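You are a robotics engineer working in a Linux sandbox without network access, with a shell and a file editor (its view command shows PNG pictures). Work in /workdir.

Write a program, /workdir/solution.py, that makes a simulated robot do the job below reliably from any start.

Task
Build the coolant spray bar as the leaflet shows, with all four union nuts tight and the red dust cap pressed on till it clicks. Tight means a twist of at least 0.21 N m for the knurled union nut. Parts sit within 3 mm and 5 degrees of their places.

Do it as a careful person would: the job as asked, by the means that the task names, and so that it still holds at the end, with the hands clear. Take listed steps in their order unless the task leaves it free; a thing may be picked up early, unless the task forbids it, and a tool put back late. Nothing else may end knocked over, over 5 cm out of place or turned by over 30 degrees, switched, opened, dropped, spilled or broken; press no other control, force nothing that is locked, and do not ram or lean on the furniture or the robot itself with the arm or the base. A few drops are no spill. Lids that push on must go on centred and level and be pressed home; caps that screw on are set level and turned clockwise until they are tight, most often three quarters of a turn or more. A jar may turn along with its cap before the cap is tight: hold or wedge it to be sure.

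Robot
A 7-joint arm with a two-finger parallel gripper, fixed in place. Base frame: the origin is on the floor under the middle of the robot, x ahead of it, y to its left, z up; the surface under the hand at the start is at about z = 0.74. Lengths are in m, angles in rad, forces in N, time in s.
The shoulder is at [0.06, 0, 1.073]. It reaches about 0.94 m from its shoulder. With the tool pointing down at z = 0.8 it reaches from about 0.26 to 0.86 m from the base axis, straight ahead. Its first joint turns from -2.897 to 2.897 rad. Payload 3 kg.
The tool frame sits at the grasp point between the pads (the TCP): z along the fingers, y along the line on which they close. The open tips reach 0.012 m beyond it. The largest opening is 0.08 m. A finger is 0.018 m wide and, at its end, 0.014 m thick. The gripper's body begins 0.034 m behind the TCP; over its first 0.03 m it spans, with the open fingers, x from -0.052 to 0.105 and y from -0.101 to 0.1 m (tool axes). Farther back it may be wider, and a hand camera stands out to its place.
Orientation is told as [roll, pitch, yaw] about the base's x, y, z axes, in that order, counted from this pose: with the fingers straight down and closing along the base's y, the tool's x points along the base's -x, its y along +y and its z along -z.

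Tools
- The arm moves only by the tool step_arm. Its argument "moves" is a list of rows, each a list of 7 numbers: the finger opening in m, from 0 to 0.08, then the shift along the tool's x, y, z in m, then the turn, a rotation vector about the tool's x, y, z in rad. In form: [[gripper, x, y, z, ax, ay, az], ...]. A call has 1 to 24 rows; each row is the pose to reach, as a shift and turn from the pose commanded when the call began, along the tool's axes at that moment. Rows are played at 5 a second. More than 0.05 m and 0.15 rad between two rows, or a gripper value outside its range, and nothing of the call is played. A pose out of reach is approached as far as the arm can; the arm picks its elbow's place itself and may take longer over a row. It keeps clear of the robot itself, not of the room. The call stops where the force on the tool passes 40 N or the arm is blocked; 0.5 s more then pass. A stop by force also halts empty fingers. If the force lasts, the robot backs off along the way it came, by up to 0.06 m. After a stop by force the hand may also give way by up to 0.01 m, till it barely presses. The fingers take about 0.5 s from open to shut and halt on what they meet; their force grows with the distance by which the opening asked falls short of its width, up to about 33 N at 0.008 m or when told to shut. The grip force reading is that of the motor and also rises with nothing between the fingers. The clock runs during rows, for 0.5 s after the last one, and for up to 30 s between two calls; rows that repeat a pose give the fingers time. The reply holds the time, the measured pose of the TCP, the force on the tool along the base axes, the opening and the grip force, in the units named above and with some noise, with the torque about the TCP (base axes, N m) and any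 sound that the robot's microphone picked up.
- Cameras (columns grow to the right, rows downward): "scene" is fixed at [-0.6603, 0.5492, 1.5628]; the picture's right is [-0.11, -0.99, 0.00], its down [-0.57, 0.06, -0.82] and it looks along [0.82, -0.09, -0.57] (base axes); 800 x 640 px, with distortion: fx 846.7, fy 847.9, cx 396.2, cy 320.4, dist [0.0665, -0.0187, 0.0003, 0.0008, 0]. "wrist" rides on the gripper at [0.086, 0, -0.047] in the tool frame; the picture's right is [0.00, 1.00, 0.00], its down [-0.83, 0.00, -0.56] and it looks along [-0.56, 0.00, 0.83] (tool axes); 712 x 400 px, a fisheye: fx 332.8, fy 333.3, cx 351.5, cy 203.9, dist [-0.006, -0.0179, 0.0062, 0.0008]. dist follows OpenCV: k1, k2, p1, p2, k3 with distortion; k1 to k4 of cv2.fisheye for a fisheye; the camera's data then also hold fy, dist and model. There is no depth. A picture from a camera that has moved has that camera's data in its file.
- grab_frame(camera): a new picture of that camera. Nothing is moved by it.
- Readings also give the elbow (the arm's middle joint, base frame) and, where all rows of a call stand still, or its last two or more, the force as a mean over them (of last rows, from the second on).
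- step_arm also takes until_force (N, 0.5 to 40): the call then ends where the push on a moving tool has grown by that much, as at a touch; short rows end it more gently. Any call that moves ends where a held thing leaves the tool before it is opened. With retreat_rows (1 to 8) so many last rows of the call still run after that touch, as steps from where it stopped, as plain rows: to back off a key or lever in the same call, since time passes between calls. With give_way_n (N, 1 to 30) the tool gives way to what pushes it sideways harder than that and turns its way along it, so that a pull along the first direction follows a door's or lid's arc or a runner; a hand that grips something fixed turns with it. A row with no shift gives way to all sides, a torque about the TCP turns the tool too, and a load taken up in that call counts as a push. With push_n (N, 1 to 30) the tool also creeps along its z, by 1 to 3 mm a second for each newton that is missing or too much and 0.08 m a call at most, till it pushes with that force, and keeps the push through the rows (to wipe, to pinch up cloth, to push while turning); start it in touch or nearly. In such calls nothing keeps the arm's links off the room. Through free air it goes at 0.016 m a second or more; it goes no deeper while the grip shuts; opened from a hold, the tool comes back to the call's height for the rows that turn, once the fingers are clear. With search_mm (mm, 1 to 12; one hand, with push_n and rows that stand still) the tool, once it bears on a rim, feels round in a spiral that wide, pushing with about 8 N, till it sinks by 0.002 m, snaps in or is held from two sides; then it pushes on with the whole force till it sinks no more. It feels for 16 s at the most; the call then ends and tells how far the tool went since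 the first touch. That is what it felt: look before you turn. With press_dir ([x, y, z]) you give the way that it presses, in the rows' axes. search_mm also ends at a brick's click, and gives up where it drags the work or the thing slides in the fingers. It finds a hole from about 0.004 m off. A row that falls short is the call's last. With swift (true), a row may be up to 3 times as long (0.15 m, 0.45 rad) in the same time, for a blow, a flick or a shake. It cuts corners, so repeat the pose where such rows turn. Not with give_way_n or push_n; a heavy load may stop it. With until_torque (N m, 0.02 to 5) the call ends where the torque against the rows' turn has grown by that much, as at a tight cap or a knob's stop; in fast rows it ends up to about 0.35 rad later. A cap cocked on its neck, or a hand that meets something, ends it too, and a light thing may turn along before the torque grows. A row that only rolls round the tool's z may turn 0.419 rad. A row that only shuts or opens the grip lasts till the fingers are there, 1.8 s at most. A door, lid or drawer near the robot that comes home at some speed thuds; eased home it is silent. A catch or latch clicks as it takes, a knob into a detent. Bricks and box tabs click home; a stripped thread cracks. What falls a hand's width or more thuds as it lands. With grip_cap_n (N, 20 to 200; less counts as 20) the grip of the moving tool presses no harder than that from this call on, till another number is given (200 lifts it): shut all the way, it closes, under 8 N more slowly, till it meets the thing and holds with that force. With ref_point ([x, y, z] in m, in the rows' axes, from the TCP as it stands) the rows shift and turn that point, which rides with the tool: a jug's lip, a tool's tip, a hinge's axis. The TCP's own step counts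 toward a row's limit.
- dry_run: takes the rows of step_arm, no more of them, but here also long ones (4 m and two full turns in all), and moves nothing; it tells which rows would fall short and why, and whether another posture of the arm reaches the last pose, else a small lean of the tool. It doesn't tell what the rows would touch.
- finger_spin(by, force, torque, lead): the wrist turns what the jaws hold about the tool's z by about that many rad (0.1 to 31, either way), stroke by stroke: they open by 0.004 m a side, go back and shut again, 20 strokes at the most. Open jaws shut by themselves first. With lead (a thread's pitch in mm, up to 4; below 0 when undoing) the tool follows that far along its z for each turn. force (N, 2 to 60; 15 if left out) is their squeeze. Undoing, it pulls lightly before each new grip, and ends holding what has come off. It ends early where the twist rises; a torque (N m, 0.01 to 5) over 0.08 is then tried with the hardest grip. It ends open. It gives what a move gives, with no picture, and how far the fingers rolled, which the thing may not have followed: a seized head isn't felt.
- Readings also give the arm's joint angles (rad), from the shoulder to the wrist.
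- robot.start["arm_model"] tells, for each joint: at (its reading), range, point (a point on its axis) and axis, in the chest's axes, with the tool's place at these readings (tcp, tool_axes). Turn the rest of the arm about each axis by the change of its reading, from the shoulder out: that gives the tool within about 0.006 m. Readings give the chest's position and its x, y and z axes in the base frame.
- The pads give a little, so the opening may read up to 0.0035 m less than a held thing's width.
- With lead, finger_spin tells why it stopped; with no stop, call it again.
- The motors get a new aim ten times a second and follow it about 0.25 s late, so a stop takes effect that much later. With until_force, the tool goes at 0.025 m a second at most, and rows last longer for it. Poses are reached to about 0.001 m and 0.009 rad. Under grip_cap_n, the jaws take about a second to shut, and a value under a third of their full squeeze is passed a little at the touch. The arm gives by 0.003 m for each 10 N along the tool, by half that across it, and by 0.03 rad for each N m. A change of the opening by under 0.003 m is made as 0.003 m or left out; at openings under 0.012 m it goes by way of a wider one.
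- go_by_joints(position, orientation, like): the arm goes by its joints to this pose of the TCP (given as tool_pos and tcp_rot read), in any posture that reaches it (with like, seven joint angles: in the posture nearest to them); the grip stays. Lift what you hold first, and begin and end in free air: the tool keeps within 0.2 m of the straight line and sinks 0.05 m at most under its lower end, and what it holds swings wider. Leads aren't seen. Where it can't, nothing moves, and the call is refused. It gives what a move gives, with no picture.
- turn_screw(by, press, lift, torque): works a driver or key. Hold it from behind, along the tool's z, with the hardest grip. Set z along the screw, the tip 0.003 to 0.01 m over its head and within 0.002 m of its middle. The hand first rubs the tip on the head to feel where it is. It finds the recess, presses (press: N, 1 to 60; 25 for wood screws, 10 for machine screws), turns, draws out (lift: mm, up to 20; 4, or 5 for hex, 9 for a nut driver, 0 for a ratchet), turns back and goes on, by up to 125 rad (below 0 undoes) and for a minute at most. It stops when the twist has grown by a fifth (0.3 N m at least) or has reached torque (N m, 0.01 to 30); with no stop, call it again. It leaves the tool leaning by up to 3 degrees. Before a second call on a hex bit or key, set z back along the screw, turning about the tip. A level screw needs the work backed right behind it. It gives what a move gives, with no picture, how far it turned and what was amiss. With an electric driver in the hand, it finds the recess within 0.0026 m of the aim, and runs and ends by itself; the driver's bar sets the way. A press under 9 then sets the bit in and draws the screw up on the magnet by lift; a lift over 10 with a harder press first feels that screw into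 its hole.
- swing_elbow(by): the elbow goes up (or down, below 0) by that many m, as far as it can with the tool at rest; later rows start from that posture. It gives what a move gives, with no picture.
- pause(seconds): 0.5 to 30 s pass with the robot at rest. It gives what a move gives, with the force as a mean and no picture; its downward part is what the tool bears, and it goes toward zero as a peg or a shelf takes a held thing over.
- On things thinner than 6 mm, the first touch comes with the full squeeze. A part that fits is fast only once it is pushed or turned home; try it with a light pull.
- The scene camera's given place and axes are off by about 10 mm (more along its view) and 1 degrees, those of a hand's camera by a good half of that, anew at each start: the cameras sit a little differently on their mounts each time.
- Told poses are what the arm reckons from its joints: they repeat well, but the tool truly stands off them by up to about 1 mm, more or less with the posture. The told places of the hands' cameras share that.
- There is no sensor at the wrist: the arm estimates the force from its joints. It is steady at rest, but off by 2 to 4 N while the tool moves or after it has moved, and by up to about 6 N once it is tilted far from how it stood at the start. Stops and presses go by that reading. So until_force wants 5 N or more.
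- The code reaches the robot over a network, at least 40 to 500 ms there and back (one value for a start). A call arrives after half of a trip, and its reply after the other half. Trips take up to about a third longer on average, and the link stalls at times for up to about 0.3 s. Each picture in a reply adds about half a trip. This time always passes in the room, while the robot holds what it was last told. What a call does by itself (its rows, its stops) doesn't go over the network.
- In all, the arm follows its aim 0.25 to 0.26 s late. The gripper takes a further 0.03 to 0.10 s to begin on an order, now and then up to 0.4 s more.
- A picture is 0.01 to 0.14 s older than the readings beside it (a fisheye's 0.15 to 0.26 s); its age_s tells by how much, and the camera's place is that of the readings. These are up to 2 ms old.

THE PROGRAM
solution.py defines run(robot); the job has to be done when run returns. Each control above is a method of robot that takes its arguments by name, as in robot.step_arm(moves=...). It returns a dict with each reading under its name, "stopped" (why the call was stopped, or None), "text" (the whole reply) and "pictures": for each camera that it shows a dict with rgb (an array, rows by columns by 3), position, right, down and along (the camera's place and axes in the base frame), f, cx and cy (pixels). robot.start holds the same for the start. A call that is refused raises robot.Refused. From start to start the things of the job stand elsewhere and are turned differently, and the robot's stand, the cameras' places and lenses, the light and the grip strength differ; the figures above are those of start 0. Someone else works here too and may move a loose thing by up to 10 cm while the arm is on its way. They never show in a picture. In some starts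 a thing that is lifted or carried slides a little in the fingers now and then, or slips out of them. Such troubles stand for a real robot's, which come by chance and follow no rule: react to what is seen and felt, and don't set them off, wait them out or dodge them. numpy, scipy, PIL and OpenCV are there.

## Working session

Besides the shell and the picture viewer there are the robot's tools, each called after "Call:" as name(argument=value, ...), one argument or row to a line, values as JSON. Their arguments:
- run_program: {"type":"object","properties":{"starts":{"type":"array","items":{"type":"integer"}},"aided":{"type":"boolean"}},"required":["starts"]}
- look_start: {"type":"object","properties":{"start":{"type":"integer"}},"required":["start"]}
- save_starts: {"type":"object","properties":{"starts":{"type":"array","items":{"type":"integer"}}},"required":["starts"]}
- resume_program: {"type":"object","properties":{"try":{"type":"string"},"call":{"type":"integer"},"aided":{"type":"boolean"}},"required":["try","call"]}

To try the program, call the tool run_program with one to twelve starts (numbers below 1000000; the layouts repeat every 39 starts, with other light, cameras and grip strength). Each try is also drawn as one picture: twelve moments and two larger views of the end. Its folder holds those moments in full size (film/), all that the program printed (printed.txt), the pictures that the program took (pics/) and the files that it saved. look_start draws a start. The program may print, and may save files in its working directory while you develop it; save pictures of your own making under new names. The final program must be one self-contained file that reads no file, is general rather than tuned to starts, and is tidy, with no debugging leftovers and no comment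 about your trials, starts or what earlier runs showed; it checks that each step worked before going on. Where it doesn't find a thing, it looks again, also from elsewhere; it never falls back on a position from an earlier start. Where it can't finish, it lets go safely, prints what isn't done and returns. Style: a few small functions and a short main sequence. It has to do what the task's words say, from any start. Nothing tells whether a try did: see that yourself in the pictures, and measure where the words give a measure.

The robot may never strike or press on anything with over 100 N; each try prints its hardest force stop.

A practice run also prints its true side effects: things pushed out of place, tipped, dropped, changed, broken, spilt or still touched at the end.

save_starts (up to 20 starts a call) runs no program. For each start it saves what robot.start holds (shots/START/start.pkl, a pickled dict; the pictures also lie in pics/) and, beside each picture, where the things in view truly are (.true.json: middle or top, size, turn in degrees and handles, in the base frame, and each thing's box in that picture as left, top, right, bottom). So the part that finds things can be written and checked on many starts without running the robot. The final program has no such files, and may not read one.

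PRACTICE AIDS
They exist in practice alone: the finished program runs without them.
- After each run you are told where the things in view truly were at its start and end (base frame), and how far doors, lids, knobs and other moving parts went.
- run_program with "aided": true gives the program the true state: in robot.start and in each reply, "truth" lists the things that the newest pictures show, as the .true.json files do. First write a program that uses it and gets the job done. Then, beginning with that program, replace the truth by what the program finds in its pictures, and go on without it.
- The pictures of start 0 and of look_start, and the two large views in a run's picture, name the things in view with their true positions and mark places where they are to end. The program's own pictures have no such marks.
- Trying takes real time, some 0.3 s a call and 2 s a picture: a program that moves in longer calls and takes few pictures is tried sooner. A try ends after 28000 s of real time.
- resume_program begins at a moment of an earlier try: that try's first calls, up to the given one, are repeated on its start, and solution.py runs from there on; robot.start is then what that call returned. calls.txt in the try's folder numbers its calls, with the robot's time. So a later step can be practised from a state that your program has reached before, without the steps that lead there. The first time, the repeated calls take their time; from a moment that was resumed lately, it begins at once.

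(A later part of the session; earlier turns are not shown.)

```bash
cd /workdir && cat src/g_plan.py; cat src/h_survey.py
```

```text
# ---------------------------------------------------------------- keeping clear

def box_skin(low, high, spacing):
    counts = np.ceil(np.subtract(high, low) / spacing).astype(int) + 1
    points = grid(*map(np.linspace, low, high, counts))
    return points[((points == low) | (points == high)).any(1)] * MM


LOOSE_TOP = BENCH + 0.068
FINGER_SKIN = np.vstack([box_skin(*FINGER[0], 5), box_skin(*FINGER[1], 10)])
HAND_SKIN = np.vstack([box_skin(*box, spacing) for box, spacing in zip(HAND, (11, 11, 12, 25))])


def distance_to(points, pose, size):
    """Signed distances to a box (three sizes) or a cylinder (two sizes) that stands at the pose."""
    x, y, z = np.moveaxis(to_local([np.float32(a) for a in pose], points), -1, 0)
    sides = [np.hypot(x, y)] if len(size) == 2 else [x, y]
    beyond = [abs(a) - float(extent) / 2 for a, extent in zip([*sides, z - float(size[-1]) / 2], size)]
    return np.sqrt(sum(np.maximum(a, 0) ** 2 for a in beyond)) + np.minimum(np.max(beyond, 0), 0)


def near_any(spot, others, distance):
    return any(np.linalg.norm(spot - other) < distance for other in others)


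def box_pieces(pose, size, count=4):
    """A box as clouds of corner points, cut small because the lens bends long edges."""
    corners = grid([0, 1], [0, 1], [0, count])
    return [to_world(pose, ((corners + cell) / count - [0.5, 0.5, 0]) * size)
            for cell in grid(range(count), range(count), [0])]


class Bench:
    """What is known to stand on the bench."""

    def __init__(self):
        self.top, self.clutter = None, np.ones(MAP_SHAPE, np.float32)
        self.bar, self.leaflet, self.boards = None, None, []
        self.loose, self.stacks = [], [[] for _ in PORTS]
        self.home, self.done = None, set()

    def move_bar(self, pose):
        for part in self.fitted:
            part.pose = compose(pose, relative(self.bar, part.pose))
        self.bar = pose

    @property
    def fitted(self):
        return [part for stack in self.stacks for part in stack]

    @property
    def strays(self):
        """The loose parts that lie up on the bar."""
        return [part for part in self.loose if part.floor > BENCH + BLOCK_SIZE[2] - 0.004]

    def perched(self, port):
        """The loose parts that lie on top of the port."""
        top = to_world(self.bar, PORTS[port])
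        return [part for part in self.loose if part.middle[2] > top[2] and near_any(part.middle[:2], [top[:2]], 0.02)]

    def ground(self, places):
        """For each place, the height of the surface on which a loose part would rest."""
        heights = np.full(places.shape[:-1], BENCH)
        for pose, size in self.solids(self.loose)[1:]:
            top = pose[0][2] + size[-1]
            heights = np.maximum(heights, top * (distance_to(np.insert(places, 2, top - MM, -1), pose, size) < 0))
        return heights

    def floors(self, spot):
        return np.unique(self.ground(spot + grid([-0.004, 0.004], [-0.004, 0.004])))

    def leaflet_clouds(self):
        """The leaflet and the base of its stand."""
        along, up = np.meshgrid(np.linspace(-0.51, 0.51, 9), np.linspace(-0.01, 1.01, 6))
        sheet = to_world(self.leaflet, np.dstack([along, up, up]) * LEAFLET_SIZE)
        base = to_world(self.leaflet, np.dstack([along, 1.5 * up, 0 * up]) * LEAFLET_SIZE)
        return [side[i:i + 2, k:k + 2].reshape(-1, 3) for side in (sheet, base) for i, k in np.ndindex(5, 8)]

    def port_clouds(self):
        ports = [to_world(self.bar, port + SHAPES["port"].rims[0]) for port in PORTS]
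        return ports + [part.cloud for part in self.fitted]

    def solids(self, skip=()):
        """All things as boxes and cylinders (pose, size), the leaflet first."""
        lean = about(0, -np.arctan2(*LEAFLET_SIZE[1:]))
        slab = compose(self.leaflet, (lean @ [0, 0.085, -0.05], lean))
        solids = [(slab, [LEAFLET_SIZE[0] + 0.01, 0.18, np.hypot(*LEAFLET_SIZE[1:]) + 0.06])]
        solids += [(board, BOARD_SIZE) for board in self.boards]
        if "bar" not in skip:
            solids += [(self.bar, PLATE_SIZE), (self.bar, BLOCK_SIZE)]
            solids += [(compose(self.bar, (port * [1, 1, 0], np.eye(3))), [0.022, port[2]]) for port in PORTS]
        return solids + [(part.pose, part.size) for part in self.loose + self.fitted if part not in skip]

    def gaps(self, points, skip=(), within=0.03):
        """The distance from each point to the nearest thing, up to a limit."""
        points = np.float32(points)
        heights = points[..., 2] - BENCH
        to_clutter = np.maximum(map_at(self.clutter, points[..., :2]), heights - 0.04)
        gaps = np.minimum(np.minimum(heights, within), to_clutter)
        for pose, size in self.solids(skip):
            middle = np.float32(to_world(pose, UP * size[-1] / 2))
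            near = np.square(points - middle).sum(-1) < (np.linalg.norm(size) / 2 + within) ** 2
            gaps[near] = np.minimum(gaps[near], distance_to(points[near], pose, size))
        return gaps


def hand_points(stances, opening, load):
    fingers = [(FINGER_SKIN + [0, opening / 2, 0]) * [1, side, 1] for side in (-1, 1)]
    return stances[:, None, :3] + np.vstack([HAND_SKIN, *fingers, *load]) @ attitude(stances[:, 3:]).swapaxes(1, 2)


def room_for(arm, bench, stances, opening, skip=(), load=(), cramped=False):
    """For each stance, how far the hand and its load stay from things, and the joints from their limits."""
    joints, joint_room = arm.kinematics.solve(stances)
    gap, fine = np.full(len(stances), -1.0), (joint_room > 0.15) | cramped
    if fine.any():
        hand = bench.gaps(hand_points(stances[fine], opening, load), skip)
        hand[:, :len(HAND_SKIN)] -= 0.002
        links = arm.kinematics.forward(joints[fine])[2]
        forearm = bench.gaps(np.linspace(links[:, 3], links[:, 5], 6, axis=1), within=0.12) - 0.085
        gap[fine] = np.minimum(hand.min(1), forearm.min(1))
    return gap, joint_room


def headroom(stances, opening, load=()):
    """How far the hand and its load are above all that may lie loose."""
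    return hand_points(stances, opening, load)[..., 2].min(1) - LOOSE_TOP


def route_to(arm, bench, goal):
    """The corners of a low, clear route that goes up, across and down; a load is kept away from the bench's edge."""
    turning, opening = np.linspace(arm.stance, goal, 12), max(arm.opening, arm.width)
    load = [arm.held.cloud[::3]] if arm.held else []
    lowest = max((turning[:, 2] - headroom(turning, opening, load)).max(), min(arm.stance[2], goal[2]))
    ends = np.array([arm.stance, arm.stance, goal, goal])
    outward = np.maximum(0.18 - map_at(bench.top, ends[None, :, :2])[0], 0)
    detours = grid([0, 0.012, 0.025, 0.04, 0.06, 0.09, 0.13, 0.2], [-0.08] * bool(load) + [0, 0.05, 0.1, 0.18])
    for margin in (0.017, 0.006):
        for rise, inward in sorted(detours, key=lambda detour: 3 * detour[0] + detour[1]):
            corners, reach = ends.copy(), np.maximum(reach_of(ends) + np.minimum(-inward, outward), 0.35)
            corners[:, 2] = np.maximum(ends[:, 2], lowest + rise)
            corners[1:3, :3] = polar(bearing_of(ends), reach, corners[:, 2])[1:3]
            rows = rows_through(corners, 0.014)
            gap, joint_room = room_for(arm, bench, rows, opening, load=load, cramped=True)
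            under_way = np.linalg.norm((rows - arm.stance) * [1, 1, 1, 0.2, 0.2, 0.2], axis=1) > 0.04
            if gap.min() > margin and (joint_room[under_way] > 0.15).all():
                return [*corners, goal]
    return None


def travel(arm, bench, goal):
    """Goes to the goal stance, slowly when it carries a part."""
    for attempt in range(3):
        if arm.flipped:
            arm.unflip()
        corners = route_to(arm, bench, goal)
        if corners and arm.follow(corners, 0.016 if arm.held else 0.035) and (attempt or not arm.flipped):
            arm.lift_elbow()
            return
    arm.snags.append(goal)
    raise Trouble("there is no clear way")


def vantage(arm, bench, point, distance, seen_from, pitches):
    """A stance that aims the camera at the point, from a side that the earlier views do not cover."""
    angles = grid([0], pitches, np.linspace(-np.pi, np.pi, 18, endpoint=False))
    rotations = attitude(angles)
    sights = rotations @ CAMERA[1][:, 2]
    near = [part for part in bench.loose if part.holds(point[:2])]
    open_sight = bench.gaps(point - sights[:, None] * np.linspace(0.008, 0.06, 9)[:, None], near).min(1)
    for distance in distance * np.array([1, 1.15, 1.3, 1.7, 2.2]):
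        stances = stance_of(point - distance * sights - rotations @ CAMERA[0], rotations)
        gap, joint_room = room_for(arm, bench, stances, arm.opening)
        likeness = np.max([sights @ unit(point - view.pose[0]) for view in seen_from] or [0 * gap], 0)
        effort = abs(stances[:, 3:] - arm.stance[3:]).sum(1) + 3 * abs(angles[:, 1])
        cost = 4 * np.maximum(likeness, 0.5) + 0.1 * effort - 250 * np.minimum(open_sight, 0.01)
        cost += 3 * arm.misgivings(stances)
        fine = (gap > 0.013) & (joint_room > 0.3) & (headroom(stances, arm.opening) > 0)
        if fine.any():
            return stances[fine][cost[fine].argmin()]
    raise Trouble("there is no place to look from")


def look_at(arm, bench, point, distance, seen_from=(), pitches=(-0.3, 0, 0.3)):
    travel(arm, bench, vantage(arm, bench, point, distance, seen_from, pitches))
    return arm.look()


def look_round(arm, bench, point, distance, count=2):
    views = []
    for _ in range(count):
        views.append(look_at(arm, bench, point, distance, views))
    return views

# ---------------------------------------------------------------- looking round

PATCH = 0.045


def pan(arm, bearings, reach=0.46, height=1.1):
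    """Pictures from high above the near side of the bench."""
    if arm.stance[2] < 1:
        arm.follow([raised(arm.stance, max(0.9 - arm.stance[2], 0))])
        arm.follow([np.r_[polar(bearing_of(arm.stance), min(reach_of(arm.stance), 0.66), 0.95), 0, 0, arm.stance[5]]])
    views = []
    for bearing in sorted(bearings, reverse=bool(bearing_of(arm.stance) > np.mean(bearings))):
        if arm.flipped:
            arm.unflip()
        way = np.linspace(bearing, bearing_of(arm.stance), 1 + int(abs(bearing - bearing_of(arm.stance))), False)
        arm.follow([np.r_[polar(step, reach, height), 0, 0, step] for step in way[::-1]])
        arm.lift_elbow()
        views.append(arm.look())
    return views


def find_bar(arm, bench):
    """Pans wider and wider till the bar is in sight."""
    views, ahead = [], bearing_of(arm.stance)
    for sweep in ([-25, 0, 25], [-50, 50], [-75, 75]):
        views += pan(arm, ahead + np.radians(sweep))
        bar, mount, fit = calibrate(views, bar_guesses(views), arm.mount)
        if fit > 0.33:
            bench.move_bar(bar)
            arm.mount = mount
            return
    raise Trouble("the bar is not in sight")


def study_bar(arm, bench, far_views):
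    """Looks at the bar from all sides, which also tells how the camera sits on the hand."""
    views = []
    for distance, pitch in zip([0.32, 0.26, 0.2] + [0.16] * 5, [0.15, -0.15, 0, -0.45, 0.45, 0, -0.45, 0.45]):
        views.append(look_at(arm, bench, bench.bar[0] + UP * 0.04, distance, views[-3:], [pitch]))
        bar, arm.mount, fit = calibrate(views + far_views, [place_of(bench.bar)], arm.mount)
        bench.move_bar(bar)
    if fit < 0.42 or min(edge_hits([view], bar_outline, bar).mean() for view in views) < 0.2:
        arm.mount = np.zeros(6)
        raise Trouble("the bar is not where it seemed to be")


def find_furniture(bench, views):
    (leaflet, leaflet_fit), boards = find_leaflet(views), find_boards(views)
    if min(leaflet_fit, boards[-1][1]) < 0.3:
        raise Trouble("the leaflet or a board is not in sight")
    bench.leaflet, bench.boards = flat_pose(*leaflet), [flat_pose(*place) for place, _ in boards]
    bench.top = find_bench_top(views)


def standing_out(view, bench):
    """The view narrowed to the free bench top and to any stray on the bar, and its pixels that may show a part."""
    view = view.without(bench.leaflet_clouds() + bench.port_clouds())
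    bar = view.covered(box_pieces(bench.bar, PLATE_SIZE) + box_pieces(bench.bar, BLOCK_SIZE))
    stray = bar & view.clear & (view.colour["brass"] | view.colour["deep blue"])
    stray = cv2.morphologyEx(np.uint8(stray), cv2.MORPH_OPEN, np.ones((4, 4)))
    ground = view.on_plane(np.dstack(np.indices(view.light.shape)[::-1]), BENCH)[..., :2]
    view.clear &= (map_at(bench.top, ground) > 0.006) & ~bar | (cv2.dilate(stray, np.ones((15, 15))) > 0)
    boards = view.covered([piece for board in bench.boards for piece in box_pieces(board, BOARD_SIZE)])
    usual = np.where(boards, view.light, np.median(view.light[boards]) if boards.any() else 0)
    bright = view.light > 1.2 * cv2.medianBlur(np.uint8(np.clip(usual, 20, 255)), 91) + 6
    coloured = view.colour["blue"] | view.colour["brass"] | view.colour["red"]
    return view, np.where(bar, stray > 0, coloured | ~view.colour["green"] & (~boards | bright))


def find_blobs(views, masks, bench):
    """A map of what stands out a little above the ground."""
    share = top_view(views, masks, bench.ground(MAP_PLACES) - BENCH + 0.008)
    rims = cv2.findContours(np.uint8((share > 0.55) & (bench.top > 0)), cv2.RETR_EXTERNAL, cv2.CHAIN_APPROX_NONE)[0]
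    return cv2.drawContours(np.zeros(MAP_SHAPE, np.uint8), rims, -1, 1, -1)


def find_spots(views, masks, bench):
    """Places within reach where something small seems to lie, the plainest first."""
    bulk = cv2.GaussianBlur(np.float32(find_blobs(views, masks, bench) * (bench.clutter > 0.006)), (0, 0), 1.3)
    peaks = (bulk > 0.25) & (bulk == cv2.dilate(bulk, np.ones((5, 5)))) & (reach_of(MAP_PLACES) < 0.93)
    return list(MAP_PLACES[peaks][np.argsort(-bulk[peaks])])


def find_clutter(views, masks, bench):
    """A map of the distance to anything too large to be a part."""
    disc = cv2.getStructuringElement(cv2.MORPH_ELLIPSE, (11, 11))
    large = cv2.morphologyEx(find_blobs(views, masks, bench), cv2.MORPH_OPEN, disc)
    return CELL * np.minimum(cv2.distanceTransform(1 - large, cv2.DIST_L2, 5), 100)


def name_spot(views, bench, spot):
    """The part that lies at the spot, if there is one."""
    floors = bench.floors(spot)
    patch = [np.r_[spot, 0] + grid([-0.012, 0.012], [-0.012, 0.012], [min(floors), max(floors) + 0.015])]
    shares = colour_shares(views, patch).max(0)
    groups = [KINDS[colour] for colour, share in zip(KINDS, shares) if share > 0.03]
    parts = [identify(views, kinds, spot, floors) for kinds in groups]
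    if max([part.fit for part in parts] or [1]) < 0.45:
        leaning = [identify(views, kinds, spot, floors, True) for kinds in groups]
        parts += [part for part in leaning if part.fit > max(0.4, *(1.25 * other.fit for other in parts))]
    return max((part for part in parts if part.fit > GOOD_FIT), key=lambda part: part.evidence, default=None)


def recognise(views, bench, centre):
    """The parts that close views show round the centre."""
    views, masks = zip(*(standing_out(view, bench) for view in views))
    found, tried = [], []
    while len(tried) < 12:
        rest = [view.without([part.cloud for part in found]) for view in views]
        spots = [spot for spot in find_spots(rest, masks, bench) + [centre]
                 if np.linalg.norm(spot - centre) < PATCH + 0.015 and not near_any(spot, tried, 0.007)]
        if not spots:
            break
        tried.append(spots[0])
        if not any(part.holds(spots[0]) for part in found):
            part = name_spot(rest, bench, spots[0])
            found += [part] if part and not any(other.holds(part.middle[:2]) for other in found) else []
    return found


def inspect(arm, bench, centre):
    """Looks closely at a patch of the bench from two sides and notes the parts in it anew."""
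    views = look_round(arm, bench, np.r_[centre, max(bench.floors(centre)) + 0.01], 0.15)
    found = [part for part in recognise(views, bench, centre) if near_any(part.middle[:2], [centre], PATCH + 0.01)]
    bench.loose = found + [part for part in bench.loose if np.linalg.norm(part.middle[:2] - centre) > PATCH
                           and not any(other.holds(part.middle[:2]) for other in found)]


def search_bench(arm, bench, aside=0.0):
    """Looks over the whole bench and then closely at all that is not accounted for."""
    bearings = bearing_of(bench.bar[0]) + np.radians([-40, -20, 0, 20, 40]) + aside
    views = pan(arm, bearings, 0.42, 1.05) + pan(arm, bearings, 0.66, 1.05)
    views += look_round(arm, bench, bench.bar[0] + 0.04 * UP, 0.22, 4 * any(bench.stacks))
    views, masks = zip(*(standing_out(view, bench) for view in views))
    bench.clutter = find_clutter(views, masks, bench)
    spots, seen = find_spots(views, masks, bench), []
    bench.loose = [part for part in bench.loose if near_any(part.middle[:2], spots, 0.02)]
    spots = find_spots([view.without([part.cloud for part in bench.loose]) for view in views], masks, bench)
    for spot in sorted(spots, key=lambda spot: abs(bearing_of(spot) - bearing_of(arm.stance))):
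        if not near_any(spot, seen, PATCH - 0.01) and not any(part.holds(spot) for part in bench.loose):
            inspect(arm, bench, spot)
            seen.append(spot)


def tries_at(views, bench, kind, spot):
    """The best fits of a part that lies or leans at this spot of the bar, in the views that have it in sight."""
    for floor in (floor for floor in bench.floors(spot) if floor < BENCH + BLOCK_SIZE[2] + MM):
        sights = [np.linspace([*spot, floor + 0.015], view.pose[0], 40) for view in views]
        open_views = [view for view, sight in zip(views, sights) if bench.gaps(sight).min() > 0]
        if len(open_views) > 1:
            yield from (identify(open_views, [kind], spot, [floor], leaning) for leaning in (False, True))


def search_bar(arm, bench, kind):
    """Tries the part's shape all over the bar, where its colour may not stand out."""
    found = []
    for port in PORTS:
        views = look_round(arm, bench, to_world(bench.bar, port), 0.16, 4)
        views = [view.without(bench.port_clouds()) for view in views]
        for spot in to_world(bench.bar, port + 0.015 * grid(range(-2, 3), range(-2, 3), [0]))[:, :2]:
            found += [part for part in tries_at(views, bench, kind, spot) if bench.gaps(part.cloud).min() > -0.003]
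    bench.loose += sorted((part for part in found if part.fit > 0.38), key=lambda part: part.evidence)[-1:]


def is_missing(bench, kind):
    return sum(part.kind == kind for part in bench.loose + bench.fitted) < sum(kind in stack for stack in STACKS)


def take_stock(arm, bench, kinds):
    """Searches till all parts of these kinds are accounted for: the bench three times at most, then the bar."""
    for aside in (0, 0.15, -0.15):
        if any(is_missing(bench, kind) for kind in kinds):
            search_bench(arm, bench, aside)
    for kind in kinds:
        if is_missing(bench, kind):
            search_bar(arm, bench, kind)


def survey(arm, bench):
    find_bar(arm, bench)
    views = pan(arm, bearing_of(bench.bar[0]) + np.radians([-40, -20, 0, 20, 40]))
    find_furniture(bench, views)
    study_bar(arm, bench, views)
    find_furniture(bench, views)
```

View /workdir/runs/055_start130/film.png

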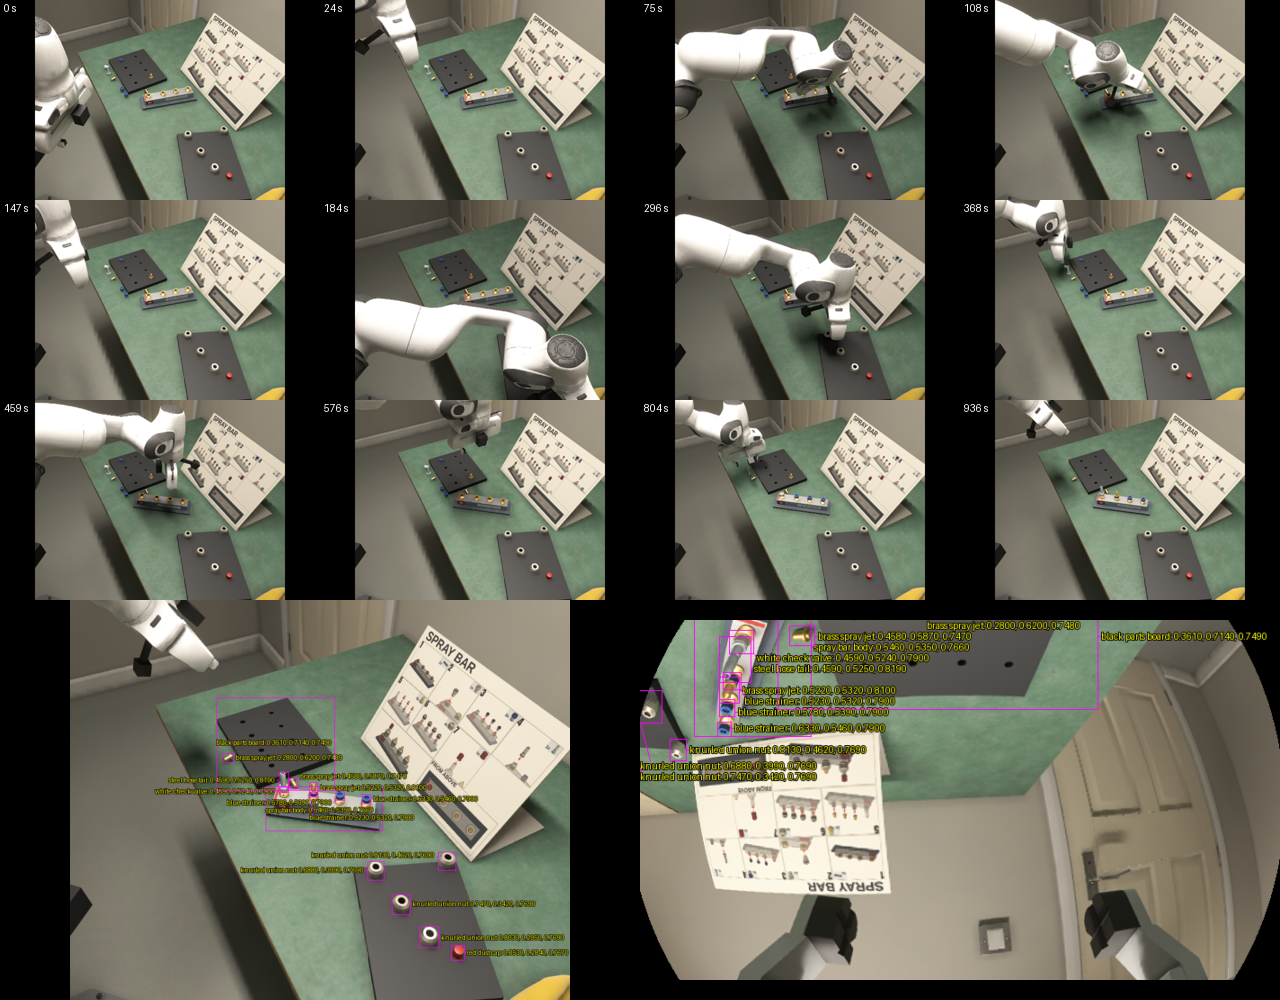

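```bash
cd /workdir && cat src/i_grasp.py src/j_steps.py src/k_main.py; ls runs/055_start130 runs/055_start130/film; ls runs/055_start130/pics | tail -5; grep -n "go_by" runs/055_start130/calls.txt; sed -n 400,446p runs/055_start130/calls.txt | tr '\n' ';'
```

```text
# ---------------------------------------------------------------- choosing grasps

# The stretch of each part that the pads may hold, and the opening that this reads.
WAIST = {"valve": (0.013, 0.022), "strainer": (0.013, 0.022), "tail": (0.014, 0.034), "jet": (0.0065, 0.0205),
         "nut": (0.004, 0.018), "cap": (0.002, 0.018)}
WIDTH = {"valve": 0.017, "strainer": 0.017, "tail": 0.011, "jet": 0.011, "nut": 0.029, "cap": 0.016}
# Heights of a part's foot above the top of its port: where it meets what it goes into, and where it comes to rest.
ENTRY = {"valve": 0.0, "strainer": 0.0, "tail": 0.009, "jet": 0.009, "nut": 0.03, "cap": 0.048}
SEAT = {"valve": -0.013, "strainer": -0.013, "tail": 0.005, "jet": 0.005, "nut": -0.0025, "cap": 0.034}
THREAD = 0.0055
# How far above a part's foot the fingertips have to stay as it goes in.
FREE_END = {"valve": 0.014, "strainer": 0.014, "tail": 0.012, "jet": 0.0072, "nut": 0.009, "cap": 0.004}
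PAD = grid([-9, 9], [0], [-6, 12]) * MM
SPARE = 0.001
PLAY = 0.008


@dataclass
class Move:
    """The stances in which a part is taken and let go: on a floor, or without one at its port. No width: a nudge."""
    part: Part
    width: float
    pick: np.ndarray
    place: np.ndarray
    floor: float = None


def held_pose(hold):
    """A hold is the place of a part's foot in the tool frame, and the tool's pitch against the part."""
    return hold[:3], FINGERS_DOWN @ about(1, -hold[3])


def hold_of(pose):
    return np.r_[pose[0], np.arctan2(pose[1][0, 2], -pose[1][2, 2])]


def stances_for(foot, yaws, tilt, hold):
    """The stances, one for each heading, in which the held part has its foot there and that tilt."""
    rotations = attitude(grid([0], [tilt + hold[3]], yaws))
    return stance_of(foot - rotations @ hold[:3], rotations)


def seated(bench, kind, port, lower=0.0):
    """The part as it is to sit at the port."""
    return Part(kind, (to_world(bench.bar, PORTS[port] + (SEAT[kind] - lower) * UP), np.eye(3)), STEM[kind])


def destination(bench, kind, port):
    """The seated part, with a floor under which the fingertips must not reach."""
    return Part(kind, seated(bench, kind, port).pose, FREE_END[kind] - SPARE)


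def headings(part):
    """The headings of the hand that close the fingers level and across the part, by the tilt that it has for them."""
    tilt, azimuth = np.arccos(np.clip(part.axis[2], -1, 1)), np.arctan2(part.axis[1], part.axis[0])
    if np.sin(tilt) < 0.1:
        return {tilt: ALL_ROUND}
    return {tilt: [azimuth], -tilt: [azimuth + np.pi]}


def pad_place(kind, lean, ends):
    """The hold that grips the longest stretch and keeps the pads off the floors, and that length."""
    rotation, (low, high) = about(1, lean) @ FINGERS_DOWN, WAIST[kind]
    places = grid(np.arange(-14, 14.1, 0.5), [0], np.arange(-12, 45, 0.5)) * MM
    x, _, z = ((np.outer(np.linspace(low, high, 15), UP) - places[:, None]) @ rotation).T
    depth = np.minimum(0.009 - abs(x), 0.009 - abs(z - 0.003))
    length = np.clip(depth / 0.0025, 0, 1).mean(0) * (high - low)
    merit, corners = length - 0.15 * np.hypot(x[7], z[7] - 0.003), places[:, None] + PAD @ rotation.T
    if kind in ("jet", "tail"):
        over_flange = corners[..., 2].min(1) - FLANGE[-1][1] * MM
        merit -= 1.3 * np.maximum(0.003 - over_flange, 0) + (over_flange < 0.0008)
    for part, tilt in ends:
        merit[part.pose[0][2] + (corners @ about(1, tilt)[2]).min(1) < part.floor + SPARE - 1e-5] = -1
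    best = merit.argmax()
    return np.r_[-places[best] @ rotation, lean], length[best] * (merit[best] > -0.5)


def strain(arm, bench, stances, width, skip=()):
    """How awkward each stance is for the hand round a part of that width; infinite where it cannot be taken."""
    gap, joint_room = room_for(arm, bench, stances, width + PLAY, skip)
    cost, fine = 0.05 * abs(stances[:, 5] - arm.stance[5]) + 4 * arm.misgivings(stances), gap > 0.0003
    if fine.any():
        gap = room_for(arm, bench, raised(stances[fine], 0.005), width + PLAY, skip)[0]
        joint_room = np.minimum(joint_room[fine], arm.kinematics.solve(raised(stances[fine], 0.07))[1] + 0.1)
        cost[fine] += np.clip(0.005 - gap, 0, 0.01) / MM + 15 * np.maximum(0.4 - joint_room, 0)
    return np.where(fine, cost, np.inf)


def edgeways(stances):
    """How much the gap between the fingers points at the bench's near edge, should a part jump out through it."""
    return 0.5 * np.cos(stances[:, 5] - bearing_of(stances)) ** 2


def plan_move(arm, bench, part, goal, limit, skip=()):
    """The easiest way, with a cost under the limit, to take the part to the goal in one grasp."""
    starts, ends, options, best = headings(part), headings(goal), [], None
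    for first, last, pitch in grid(list(starts), list(ends), np.radians(np.arange(-40, 57, 4))):
        final = (pitch - first + last + np.pi) % (2 * np.pi) - np.pi
        if -1.0 < final < 1.35:
            options.append((pitch ** 2 + (2 if final < 0 else 1.2) * final ** 2, first, last, pitch - first))
    for cost, first, last, lean in sorted(options):
        if cost >= limit:
            break
        hold, length = pad_place(part.kind, lean, [(part, first), (goal, last)])
        cost, stances = cost + (0.5 * max(0.007 - length, 0) / MM if length > 0.002 else np.inf), []
        for end, yaws, tilt in ((part, starts[first], first), (goal, ends[last], last)):
            if cost < limit:
                choice = stances_for(end.pose[0], yaws, tilt, hold)
                costs = strain(arm, bench, choice, WIDTH[part.kind], [part, *skip] if end is goal else [part])
                costs += edgeways(choice) * (end is goal and part.kind in ("jet", "tail"))
                cost, stances = cost + costs.min(), stances + [choice[costs.argmin()]]
        if cost < limit:
            best, limit = Move(part, WIDTH[part.kind], *stances, None if goal.sunk else goal.floor), cost
    return best


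def free_spots(bench, near, count=5):
    """Places (floor, x, y) well within reach that have room for a part and the hand round it."""
    spots = MAP_PLACES[::4, ::4][bench.top[::4, ::4] > 0.05]
    spots, ring = spots[abs(reach_of(spots) - 0.56) < 0.12], 0.045 * about(2, ALL_ROUND)[..., 0]
    spots = spots[np.ptp(bench.ground(spots[:, None] + 0.75 * ring[:, :2]), 1) < MM]
    floors = bench.ground(spots)
    around = np.c_[spots, floors + 0.012][:, None] + np.vstack([ring / 2, ring, 2.2 * ring + 0.035 * UP])
    cost = np.linalg.norm(spots - near, axis=1) + 40 * (0.012 - bench.gaps(around, within=0.012)).max(1)
    cost += 2 * np.maximum(0.18 - map_at(bench.top, spots[None])[0], 0)
    for _ in range(count):
        best = cost.argmin()
        yield floors[best], *spots[best]
        cost += np.linalg.norm(spots - spots[best], axis=1) < 0.05


def plan_detour(arm, bench, part, port, limit):
    """A move that lays the part down in a place from which it can reach the port."""
    if not plan_move(arm, bench, part, part, limit):
        return None
    tilts = np.radians([0] if part.axis[2] > 0.5 else [LYING[part.kind], 100])
    goal = destination(bench, part.kind, port)
    for floor, x, y in free_spots(bench, part.middle[:2]):
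        for tilt, aside in grid(tilts, np.radians([75, -75, 40, -40, 105, -105, 0] if tilts[0] else [0])):
            azimuth = bearing_of(np.array([x, y])) + aside
            left, settled = (Part(part.kind, rest_pose(part.kind, floor, x, y, azimuth, t)) for t in (tilt, tilts[0]))
            move = plan_move(arm, bench, part, left, limit)
            if move and plan_move(arm, bench, settled, goal, 7, [part, *bench.stacks[port]]):
                return move


def rough_grasps(arm, bench, part):
    """Grasps (cost, width, stance) that close level on the part from any side, be it across, aslant or endwise."""
    middle = to_world(part.pose, UP * np.mean(WAIST[part.kind]))
    holds = grid(np.linspace(-6, 6, 5) * MM, [0], np.linspace(3, 9, 3) * MM, np.radians(np.arange(-27, 55, 9)))
    for yaw in ALL_ROUND + np.arctan2(part.axis[1], part.axis[0]):
        closing = about(2, yaw)[:, 1]
        extent, aslant = (part.cloud - middle) @ closing, np.arcsin(min(abs(closing @ part.axis), 1))
        centre = middle + closing * (extent.max() + extent.min()) / 2
        stances = np.vstack([stances_for(centre, [yaw], 0, hold) for hold in holds])
        costs = strain(arm, bench, stances, np.ptp(extent), [part]) + 2 * holds[:, 3] ** 2
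        costs += 150 * np.hypot(holds[:, 0], holds[:, 2] - 3 * MM) + aslant + 1.5 * np.sin(2 * aslant)
        yield costs.min(), np.ptp(extent), stances[costs.argmin()]


def plan_shift(arm, bench, part, limit):
    """A move that takes the part as it lies to a place where it is easier to get at."""
    cost, width, pick = min(rough_grasps(arm, bench, part), key=lambda grasp: grasp[0])
    tool = pick[:3], attitude(pick[3:])
    lowest = min(part.floor - part.sunk, to_world(tool, PAD)[:, 2].min() - SPARE)
    hold = np.r_[to_local(tool, np.r_[part.middle[:2], lowest]), pick[4]]
    for floor, x, y in free_spots(bench, part.middle[:2], 5 * (cost < limit)):
        stances = stances_for([x, y, floor], ALL_ROUND, 0, hold)
        costs = strain(arm, bench, stances, width, [part])
        if costs.min() < limit:
            return Move(part, width, pick, stances[costs.argmin()], floor)


def plan_nudge(arm, bench, part):
    """A push with the closed fingertips that brings a part which cannot be grasped nearer and into the open."""
    holds, options = grid([0], [0], [FINGERTIP], np.radians([-18, 0, 18, 32])), [(np.inf, None)]
    for way in about(2, ALL_ROUND)[..., 0]:
        track = part.cloud[::4, None] * [1, 1, 0] + np.outer([0.01, 0.02, 0.03], way) + UP * (part.floor + 0.012)
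        crowding = (0.012 - bench.gaps(track, [part], 0.012)).max(0)
        if crowding.max() < 0.012 and bench.ground(track.mean(0)[:, :2]).max() < part.floor + 2 * MM:
            behind = np.r_[part.middle[:2], part.floor] - way * (((part.middle - part.cloud) @ way).max() + 0.025)
            starts = np.vstack([stances_for(behind + UP * (0.002 + 0.009 * abs(np.sin(hold[3]))), ALL_ROUND, 0, hold)
                                for hold in holds])
            ends = starts + np.r_[0.04 * way, 0, 0, 0]
            costs = strain(arm, bench, starts, -PLAY) + strain(arm, bench, ends, -PLAY, [part])
            costs += 100 * reach_of(track[:, -1].mean(0)) + 300 * crowding[-1]
            options.append((costs.min(), Move(part, 0, starts[costs.argmin()], ends[costs.argmin()], part.floor)))
    return min(options, key=lambda option: option[0])[1]


def moves_for(arm, bench, parts, kind, port):
    """Moves that bring one of the parts nearer to the port or out of the way, the simplest first; None for no move."""
    goal, skip = destination(bench, kind, port), bench.stacks[port] * (kind != "nut")
    for limit in (7.5, 14):
        yield from (plan_move(arm, bench, part, goal, limit, skip) for part in parts if part.kind == kind)
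        yield from (plan_detour(arm, bench, part, port, limit) for part in parts if part.kind == kind)
        for part in (part for part in parts if limit > 10 or not plan_move(arm, bench, part, part, limit)):
            near = sorted(bench.loose, key=lambda other: np.linalg.norm(other.middle - part.middle))
            yield from (plan_shift(arm, bench, other, limit) for other in near
                        if np.linalg.norm(other.middle - part.middle) < 0.05)


def next_move(arm, bench, kind, port):
    """The next move towards seating a part of the kind; what lies on the bar goes first, while there is room."""
    parts = [part for part in bench.loose if part.kind == kind]
    parts.sort(key=lambda part: (part.fit < 0.4, -part.axis[2]))
    groups = [bench.perched(port)] if bench.perched(port) else [bench.strays, parts]
    moves = [moves_for(arm, bench, group, kind, port) for group in groups]
    nudges = (plan_nudge(arm, bench, part) for part in groups[-1] if part.fit > 0.4 and not part.sunk)
    return next(filter(None, chain(*moves, nudges)), None)

# ---------------------------------------------------------------- handling a part

def above(arm, stance, opening):
    """The stance lifted till the hand and its load are over all that may lie loose."""
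    return raised(stance, max(0.02, -headroom(stance[None], opening, [arm.held.cloud] if arm.held else [])[0]))


def refit(view, part):
    """The resting part, moved a little to where the view shows it."""
    tilt, azimuth = np.arccos(np.clip(part.axis[2], -1, 1)), np.arctan2(part.axis[1], part.axis[0])

    def pose_of(x):
        return rest_pose(part.kind, part.floor - part.sunk, *x, tilt)

    place = align([view], part.outline, pose_of, [*part.middle[:2], azimuth], [MM, MM, 0.05], (6, 4, 3, 2))
    return weigh([view], Part(part.kind, pose_of(place), part.sunk))


def find_in_hand(view, held):
    """The held part, in the tool frame, as the view shows it; it may have slid down between the pads.

    One view tells little about distance, so the simplest change that explains the picture is preferred."""
    known = held_pose(hold_of(held.pose) * [1, 0, 1, 1])
    pivot = to_world(known, UP * np.clip(to_local(known, 0.003 * UP)[2], *WAIST[held.kind]))
    across, down = unit(np.cross([0, 1, 0], pivot - CAMERA[0])), unit(-view.tool[1][2] * [1, 0, 1])
    down, spread = down if abs(down @ across) > 0.35 else across, [MM, 0.3 * MM, 0.002]

    def moved(way, slide, aside, lean):
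        pose = compose((pivot + slide * way + [0, aside, 0], about(1, lean)), (known[0] - pivot, known[1]))
        return Part(held.kind, compose(view.tool, pose))

    def fit(way, slide):
        x = align([view], held.outline, lambda x: moved(way, *x).pose, [slide, 0, 0], spread, (4, 3, 2, 2))
        return weigh([view], moved(way, *x))

    slides = sorted(np.arange(-3, 15) * MM, key=lambda x: best_shift([view], moved(down, x, 0, 0), np.zeros((1, 3)))[0])
    fits = [(0, moved(across, 0, 0, 0))] + [(part.evidence, part) for part in [fit(across, 0)]]
    fits += [(0.8 * part.evidence - 2, part) for part in (fit(down, slide) for slide in slides[-3:])]
    best = max(fits, key=lambda entry: entry[0])[1]
    return Part(held.kind, relative(view.tool, best.pose), fit=best.fit)


def pick(arm, bench, move):
    """Checks that the part is still there, takes it and lifts it."""
    part, arm.opening = move.part, WIDE_OPEN
    travel(arm, bench, above(arm, move.pick, WIDE_OPEN))
    seen = refit(arm.look().without([other.cloud for other in bench.loose if other is not part]), part)
    bench.loose.remove(part)
    if seen.fit < 0.2 or np.linalg.norm(seen.middle - part.middle) > 0.004:
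        inspect(arm, bench, part.middle[:2])
        raise Trouble(f"the {part.kind} is not where it was")
    stance = stance_of(*compose(seen.pose, relative(rest_like(part, seen), (move.pick[:3], attitude(move.pick[3:])))))
    stance[5] = move.pick[5] + (stance[5] - move.pick[5] + np.pi) % (2 * np.pi) - np.pi
    arm.grip(move.width + PLAY)
    top = raised(stance, arm.stance[2] - stance[2])
< truncated lines 268-318 >
...s.append(move.pick)
    inspect(arm, bench, move.part.middle[:2] + (move.place - move.pick)[:2] / 2)


def locate_port(view, bench, port):
    """How far this view puts the port from its noted place; the arm's reckoning is a little off in every posture."""
    view = view.without([part.cloud for part in bench.fitted])

    def pose_of(x):
        return bench.bar[0] + x[:3], about(2, x[3]) @ bench.bar[1]

    pose = pose_of(align([view], bar_outline, pose_of, np.zeros(4), [0.3 * MM] * 3 + [0.002], (6, 4, 3, 2)))
    hits = edge_hits([view], bar_outline, pose)
    if hits.sum() < 0.2 * len(hits):
        raise BarMoved("the bar is not where it was")
    return to_world(pose, PORTS[port]) - to_world(bench.bar, PORTS[port])


def locate_seated(view, part, shift, spread):
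    """How far the view puts the seated part from its noted place, and how well it fits there (0 to 1)."""
    def pose_of(x):
        return part.pose[0] + x, part.pose[1]

    found = align([view], part.outline, pose_of, shift, np.multiply(spread, MM), (5, 3, 2, 2))
    fit = weigh([view], Part(part.kind, pose_of(found), part.sunk)).fit
    return found, fit * (np.linalg.norm(found - shift) < 0.002)


def is_seated(arm, bench, part, port):
    """Whether the part sits at the port: plainly in one view, or fairly in views from three sides."""
    views, fits = [], []
    for _ in range(3):
        near = np.linalg.norm(arm.pose[0] - part.middle) < 0.08 and not views
        views.append(arm.look() if near else look_at(arm, bench, part.middle, 0.14, views))
        fits.append(locate_seated(views[-1], part, locate_port(views[-1], bench, port), (0.4, 0.4, 1))[1])
        if fits[-1] > 0.44:
            return True
    return min(fits) > 0.34


def find_perched(arm, bench, kind, port):
    """Looks for a part that has missed its seat, or jumped from it, and is still on top of the port."""
    seat = seated(bench, kind, port)
    views = look_round(arm, bench, seat.middle, 0.14)
    floors = seat.pose[0][2] + np.arange(0, ENTRY[kind] - SEAT[kind] + MM, 0.004)
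    parts = [identify(views, [kind], seat.middle[:2], floors, leaning) for leaning in (False, True)]
    bench.loose += sorted((part for part in parts if part.fit > 0.33), key=lambda part: part.evidence)[-1:]


def take_aim(arm, bench, port):
    """The stance that seats the held part, from a look at it and at the port."""
    view, kind = arm.look(), arm.held.kind
    held = arm.held = find_in_hand(view, arm.held)
    view = view.without([to_world(arm.pose, held.cloud)])
    shift = locate_port(view, bench, port)
    if kind in ("nut", "cap"):
        found, fit = locate_seated(view, bench.stacks[port][1], shift, (0.4, 0.4, 0.05))
        shift = found if fit > 0.33 else shift
    stance = stances_for(seated(bench, kind, port).pose[0] + shift, [arm.stance[5]], 0, hold_of(held.pose))[0]
    stance[5] = arm.stance[5]
    if room_for(arm, bench, raised(stance, 0.002)[None], arm.width + PLAY, bench.stacks[port])[0][0] < 0:
        raise Trouble(f"the {kind} has slid too far in the fingers")
    return stance


def insert(arm, bench, move, port):
    """Brings the held part over the port and lowers it to its seat, feeling for the hole where it has to."""
    kind = move.part.kind
    depth = ENTRY["cap" if (kind, port) == ("nut", 0) else kind] - SEAT[kind]
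    travel(arm, bench, raised(move.place, depth + 0.014))
    for _ in range(3):
        seat = take_aim(arm, bench, port)
        hover, before = raised(seat, depth + 0.007), arm.stance
        arm.settle(hover, 0.00035)
        if np.linalg.norm((hover - before) * [1, 1, 0, 0.03, 0.03, 0]) < 0.002:
            break
    height = seat[2] + (0.006 if kind == "cap" else 0.0005)
    left = arm.lower(height, 6)
    if left > 0.0018:
        arm.play(np.zeros((3, 3)), push_n=6, search_mm=3.5, press_dir=(-UP @ arm.pose[1]).tolist())
        left = arm.lower(height, 6)
    if left > 0.0018:
        arm.snags.append(move.place)
        raise Trouble(f"the {kind} does not go in")
    let_go(arm, 0.035)


def hover_upright(arm, bench, port, stance):
    """Goes over the stance at the port and corrects it by a look."""
    travel(arm, bench, raised(stance, 0.035))
    stance[:2] += locate_port(arm.look(), bench, port)[:2]
    arm.settle(raised(stance, 0.035), 0.0005)


def spin_range(arm, bench, port):
    """The stance at the nut from which the hand has most room to turn clockwise, and how far it may turn."""
    step, top = np.radians(5), to_world(bench.bar, PORTS[port])
    stances = stances_for(top + UP * 0.0165, np.arange(72) * step, 0, np.zeros(4))
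    stances = stances[np.argsort(-stances[:, 5])]
    costs = strain(arm, bench, stances, WIDTH["nut"], bench.stacks[port])
    costs += np.cos(stances[:, 5] - place_of(bench.bar)[2] + np.pi / 2) ** 2
    for count in (22, 16, 10):
        sums = np.lib.stride_tricks.sliding_window_view(costs, count + 1).sum(1)
        if np.isfinite(sums.min()):
            return stances[sums.argmin()], count * step
    raise Trouble("there is no room to turn the nut")


def wind(arm, yaw, **guards):
    """Turns the hand clockwise to the yaw, following the thread; tells whether a rise in the twist ended it."""
    angles = np.linspace(0, yaw - arm.stance[5], 16)[1:, None]
    stopped = arm.play(angles * UP * 0.0003, angles * UP, **guards)
    if stopped and "torque" not in stopped:
        raise Trouble("the hand was stopped while turning the nut")
    return bool(stopped)


def stroke(arm, start, sweep):
    """Turns the nut with the hardest grip and goes back open; tells whether the twist passed the mark for tight."""
    arm.settle(start, 0.0007)
    arm.grip(0.0)
    tight = wind(arm, start[5] - sweep, until_torque=1.1 * NUT_TORQUE)
    if tight:
        wind(arm, start[5] - sweep)
    arm.grip(WIDTH["nut"] + PLAY)
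    arm.follow([start])
    return tight


def tighten(arm, bench, kind, port):
    """Runs the nut down, and turns on for a good while after the twist has passed the mark."""
    arm.opening, strokes = WIDTH["nut"] + PLAY, []
    start, sweep = spin_range(arm, bench, port)
    hover_upright(arm, bench, port, start)
    if arm.lower(start[2], 8, 0.003) > 0.002:
        raise Trouble("the fingers cannot get round the nut")
    while len(strokes) * sweep < (42 if sum(strokes[-6:]) >= 4 else 70):
        strokes.append(stroke(arm, start, sweep))
    let_go(arm, 0.04)
    nut = seated(bench, kind, port, THREAD)
    if sum(strokes[-8:]) < 3 or not is_seated(arm, bench, nut, port):
        raise Trouble("the nut does not get tight")
    bench.stacks[port][2] = nut


def press(arm, bench, kind, port):
    """Presses on the cap with the closed fingertips, harder and harder, and listens for the click."""
    arm.opening, cap = 0.0, bench.stacks[port][-1]
    stances = stances_for(cap.pose[0] + UP * (cap.shape.height + FINGERTIP), ALL_ROUND, 0, np.zeros(4))
    stance = stances[strain(arm, bench, stances, 0.0, bench.stacks[port]).argmin()]
    hover_upright(arm, bench, port, stance)
    arm.lower(stance[2] + 0.003, 6)
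    for _ in range(20):
        if arm.shift(-0.0015 * UP, 0.0003) or arm.reply["contact_force"][2] > (12 if arm.clicked else 28):
            break
    arm.shift(UP * 0.06, 0.008)
    arm.grip(WIDE_OPEN)
    if not (arm.clicked and is_seated(arm, bench, cap, port)):
        raise Trouble("the cap does not click")


def berth_for(bench, home):
    """The pose near home, with a free way to it, that brings the bar's ports well within reach; the least move."""
    rim, options = box_skin(-PLATE_SIZE * [500, 500, -1000], PLATE_SIZE * [500, 500, 1000], 8), []
    steps = np.radians([0, -1, 1, -2, 2])
    for length, aside, spin in grid([0.015, 0.025, 0.035, 0.044], 20 * steps, 12 * steps):
        pose = home[0] - about(2, bearing_of(home[0]) + aside)[:, 0] * length, about(2, spin) @ home[1]
        way = [(bench.bar[0] + share * (pose[0] - bench.bar[0]), about(2, share * spin) @ home[1])
               for share in (0.33, 0.67, 1)]
        crowding = 0.008 - bench.gaps(np.array([to_world(halt, rim) for halt in way]), ["bar"], 0.008).min()
        beyond = max(reach_of(to_world(pose, PORTS)).max() - 0.775, 0)
        options.append((10 * beyond + 30 * crowding + length + 0.1 * abs(spin), pose))
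    return min(options, key=lambda option: option[0])[1]


def drag_bar(arm, bench, berth):
    """Takes the bar by its middle and slides it to the berth."""
    arm.opening = 0.06
    stances = stances_for(bench.bar[0] + UP * 0.032, place_of(bench.bar)[2] + np.array([0, np.pi]), 0, np.zeros(4))
    gap, joint_room = room_for(arm, bench, stances, arm.opening)
    if gap.max() < 0.002:
        raise Trouble("there is no room to take hold of the bar")
    stance = stances[np.argmax(joint_room * (gap >= 0.002))]
    travel(arm, bench, raised(stance, 0.06))
    arm.settle(raised(stance, 0.06), 0.001)
    if arm.lower(stance[2], 9, 0.004) < 0.003:
        arm.grip(0.0)
        shares = np.linspace(0, 1, 17)[1:, None]
        twist = Rotation.from_matrix(berth[1] @ bench.bar[1].T).as_rotvec()
        arm.play(shares * (berth[0] - bench.bar[0]) * [1, 1, 0] + 0.003 * UP, shares * twist)
        arm.lower(stance[2] - 0.001, 6)
        bench.move_bar(berth)
    let_go(arm, 0.07)

# ---------------------------------------------------------------- the job

def place(arm, bench, kind, port):
    """Seats a part of the kind at the port, after any moves that this needs first."""
    arm.clicked = False
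    if kind == "nut" and not is_seated(arm, bench, bench.stacks[port][-1], port):
        raise Trouble(f"the {bench.stacks[port][-1].kind} does not stand upright")
    for _ in range(4):
        take_stock(arm, bench, [kind])
        move = next_move(arm, bench, kind, port)
        if not move:
            bench.loose = [part for part in bench.loose if part.kind != kind]
            break
        if not move.width:
            nudge(arm, bench, move)
        elif move.floor:
            pick(arm, bench, move)
            put_down(arm, bench, move.place, move.floor)
        else:
            pick(arm, bench, move)
            insert(arm, bench, move, port)
            bench.stacks[port].append(seated(bench, kind, port))
            if not is_seated(arm, bench, bench.stacks[port][-1], port):
                raise Trouble(f"the {kind} is not seated")
            return
    raise Trouble(f"there is no {kind} that can be taken")


def prepare(arm, bench, *_):
    """Finds everything, and draws the bar nearer if a port is out of reach."""
    survey(arm, bench)
    take_stock(arm, bench, WIDTH)
    bench.home = bench.home or bench.bar
    for _ in range(2):
        if reach_of(to_world(bench.bar, PORTS)).max() > 0.792 and not any(bench.stacks):
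            drag_bar(arm, bench, berth_for(bench, bench.home))
            survey(arm, bench)


STEPS = ([(prepare, "body", 0), (place, "valve", 0)] + [(place, "strainer", port) for port in (1, 2, 3)]
         + [(place, "tail", 0)] + [(place, "jet", port) for port in (1, 2, 3)]
         + [(action, "nut", port) for action in (place, tighten) for port in range(4)]
         + [(place, "cap", 0), (press, "cap", 0)])


def steps_left(bench):
    return [step for step in STEPS if step not in bench.done]


def back_off(arm, bench):
    """Lifts the hand and lays down whatever is in the fingers."""
    if not arm.held and arm.opening < arm.width - 0.003:
        arm.grip(min(arm.width + PLAY, WIDE_OPEN))
    arm.shift(UP * max(0.88 - arm.stance[2], 0.01), 0.008)
    if arm.held and arm.width > 0.005:
        floor, x, y = next(free_spots(bench, arm.stance[:2]))
        stances = stances_for([x, y, floor + 0.02], ALL_ROUND, 0, np.zeros(4))
        put_down(arm, bench, stances[strain(arm, bench, stances, arm.width).argmin()], floor)
    arm.held, arm.opening = None, WIDE_OPEN


def review(arm, bench, port):
    """Notes which of the port's parts are really in place, from the top down, and finds the others."""
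    stack = bench.stacks[port]
    captive = 3 * ((place, "nut", port) in bench.done)
    while True:
        for kind in STACKS[port][len(stack):][:1]:
            if is_missing(bench, kind):
                find_perched(arm, bench, kind, port)
        if len(stack) <= captive or bench.perched(port) or is_seated(arm, bench, stack[-1], port):
            break
        bench.done.discard((place, stack.pop().kind, port))
    bench.done |= {(place, part.kind, port) for part in stack}
    take_stock(arm, bench, WIDTH)


def work(arm, bench):
    """Does the steps in their order; a step that goes wrong is tried again, a few times."""
    failures, upset = Counter(), None
    while steps_left(bench) and max(failures.values(), default=0) < 8:
        action, kind, port = step = steps_left(bench)[0]
        try:
            if upset is not None:
                back_off(arm, bench)
            if upset is None or action is prepare:
                action(arm, bench, kind, port)
                bench.done.add(step)
            else:
                review(arm, bench, upset)
                upset = None
        except (Trouble, ValueError, cv2.error, arm.robot.Refused) as trouble:
            print(f"port {port + 1}: {trouble}")
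            failures[step] += 1
            upset = port
            if isinstance(trouble, BarMoved):
                bench.done.discard(STEPS[0])


def run(robot):
    arm, bench = Arm(robot), Bench()
    work(arm, bench)
    with suppress(Trouble, robot.Refused):
        back_off(arm, bench)
    arm.opening = WIDE_OPEN
    arm.shift(UP * 0.08)
    for action, kind, port in steps_left(bench):
        print(f"not done: {action.__name__} the {kind} (port {port + 1})")
runs/055_start130:
calls.txt
film
film.png
pics
printed.txt
solution.py

runs/055_start130/film:
00_0s.png
01_24s.png
02_75s.png
03_108s.png
04_147s.png
05_184s.png
06_296s.png
07_368s.png
08_459s.png
09_576s.png
10_804s.png
11_936s.png
459_wrist.png
466_wrist.json
466_wrist.png
470_wrist.json
470_wrist.png
400 838.4 s step_arm;401 839.5 s step_arm;402 840.5 s step_arm;403 841.6 s step_arm;404 842.7 s step_arm;405 843.8 s step_arm;406 846.4 s step_arm;407 847.9 s step_arm;408 849.2 s step_arm;409 850.7 s step_arm;410 855.2 s step_arm;411 856.4 s pause;412 856.5 s grab_frame;413 857.8 s step_arm;414 859.9 s step_arm;415 860.8 s step_arm;416 862.0 s step_arm;417 863.7 s step_arm;418 864.9 s pause;419 865.1 s grab_frame;420 869.4 s step_arm;421 873.0 s step_arm;422 874.2 s pause;423 874.4 s grab_frame;424 876.0 s step_arm;425 877.1 s step_arm;426 880.8 s step_arm;427 882.2 s step_arm;428 883.5 s step_arm;429 885.0 s step_arm;430 887.5 s step_arm;431 888.6 s step_arm;432 889.5 s step_arm;433 890.5 s step_arm;434 891.6 s step_arm;435 893.0 s step_arm;436 894.0 s step_arm;437 895.0 s step_arm;438 896.1 s step_arm;439 897.1 s step_arm;440 898.2 s step_arm;441 899.2 s step_arm;442 900.0 s step_arm;443 900.9 s step_arm;444 901.8 s step_arm;445 903.2 s step_arm;446 904.3 s step_arm;
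```

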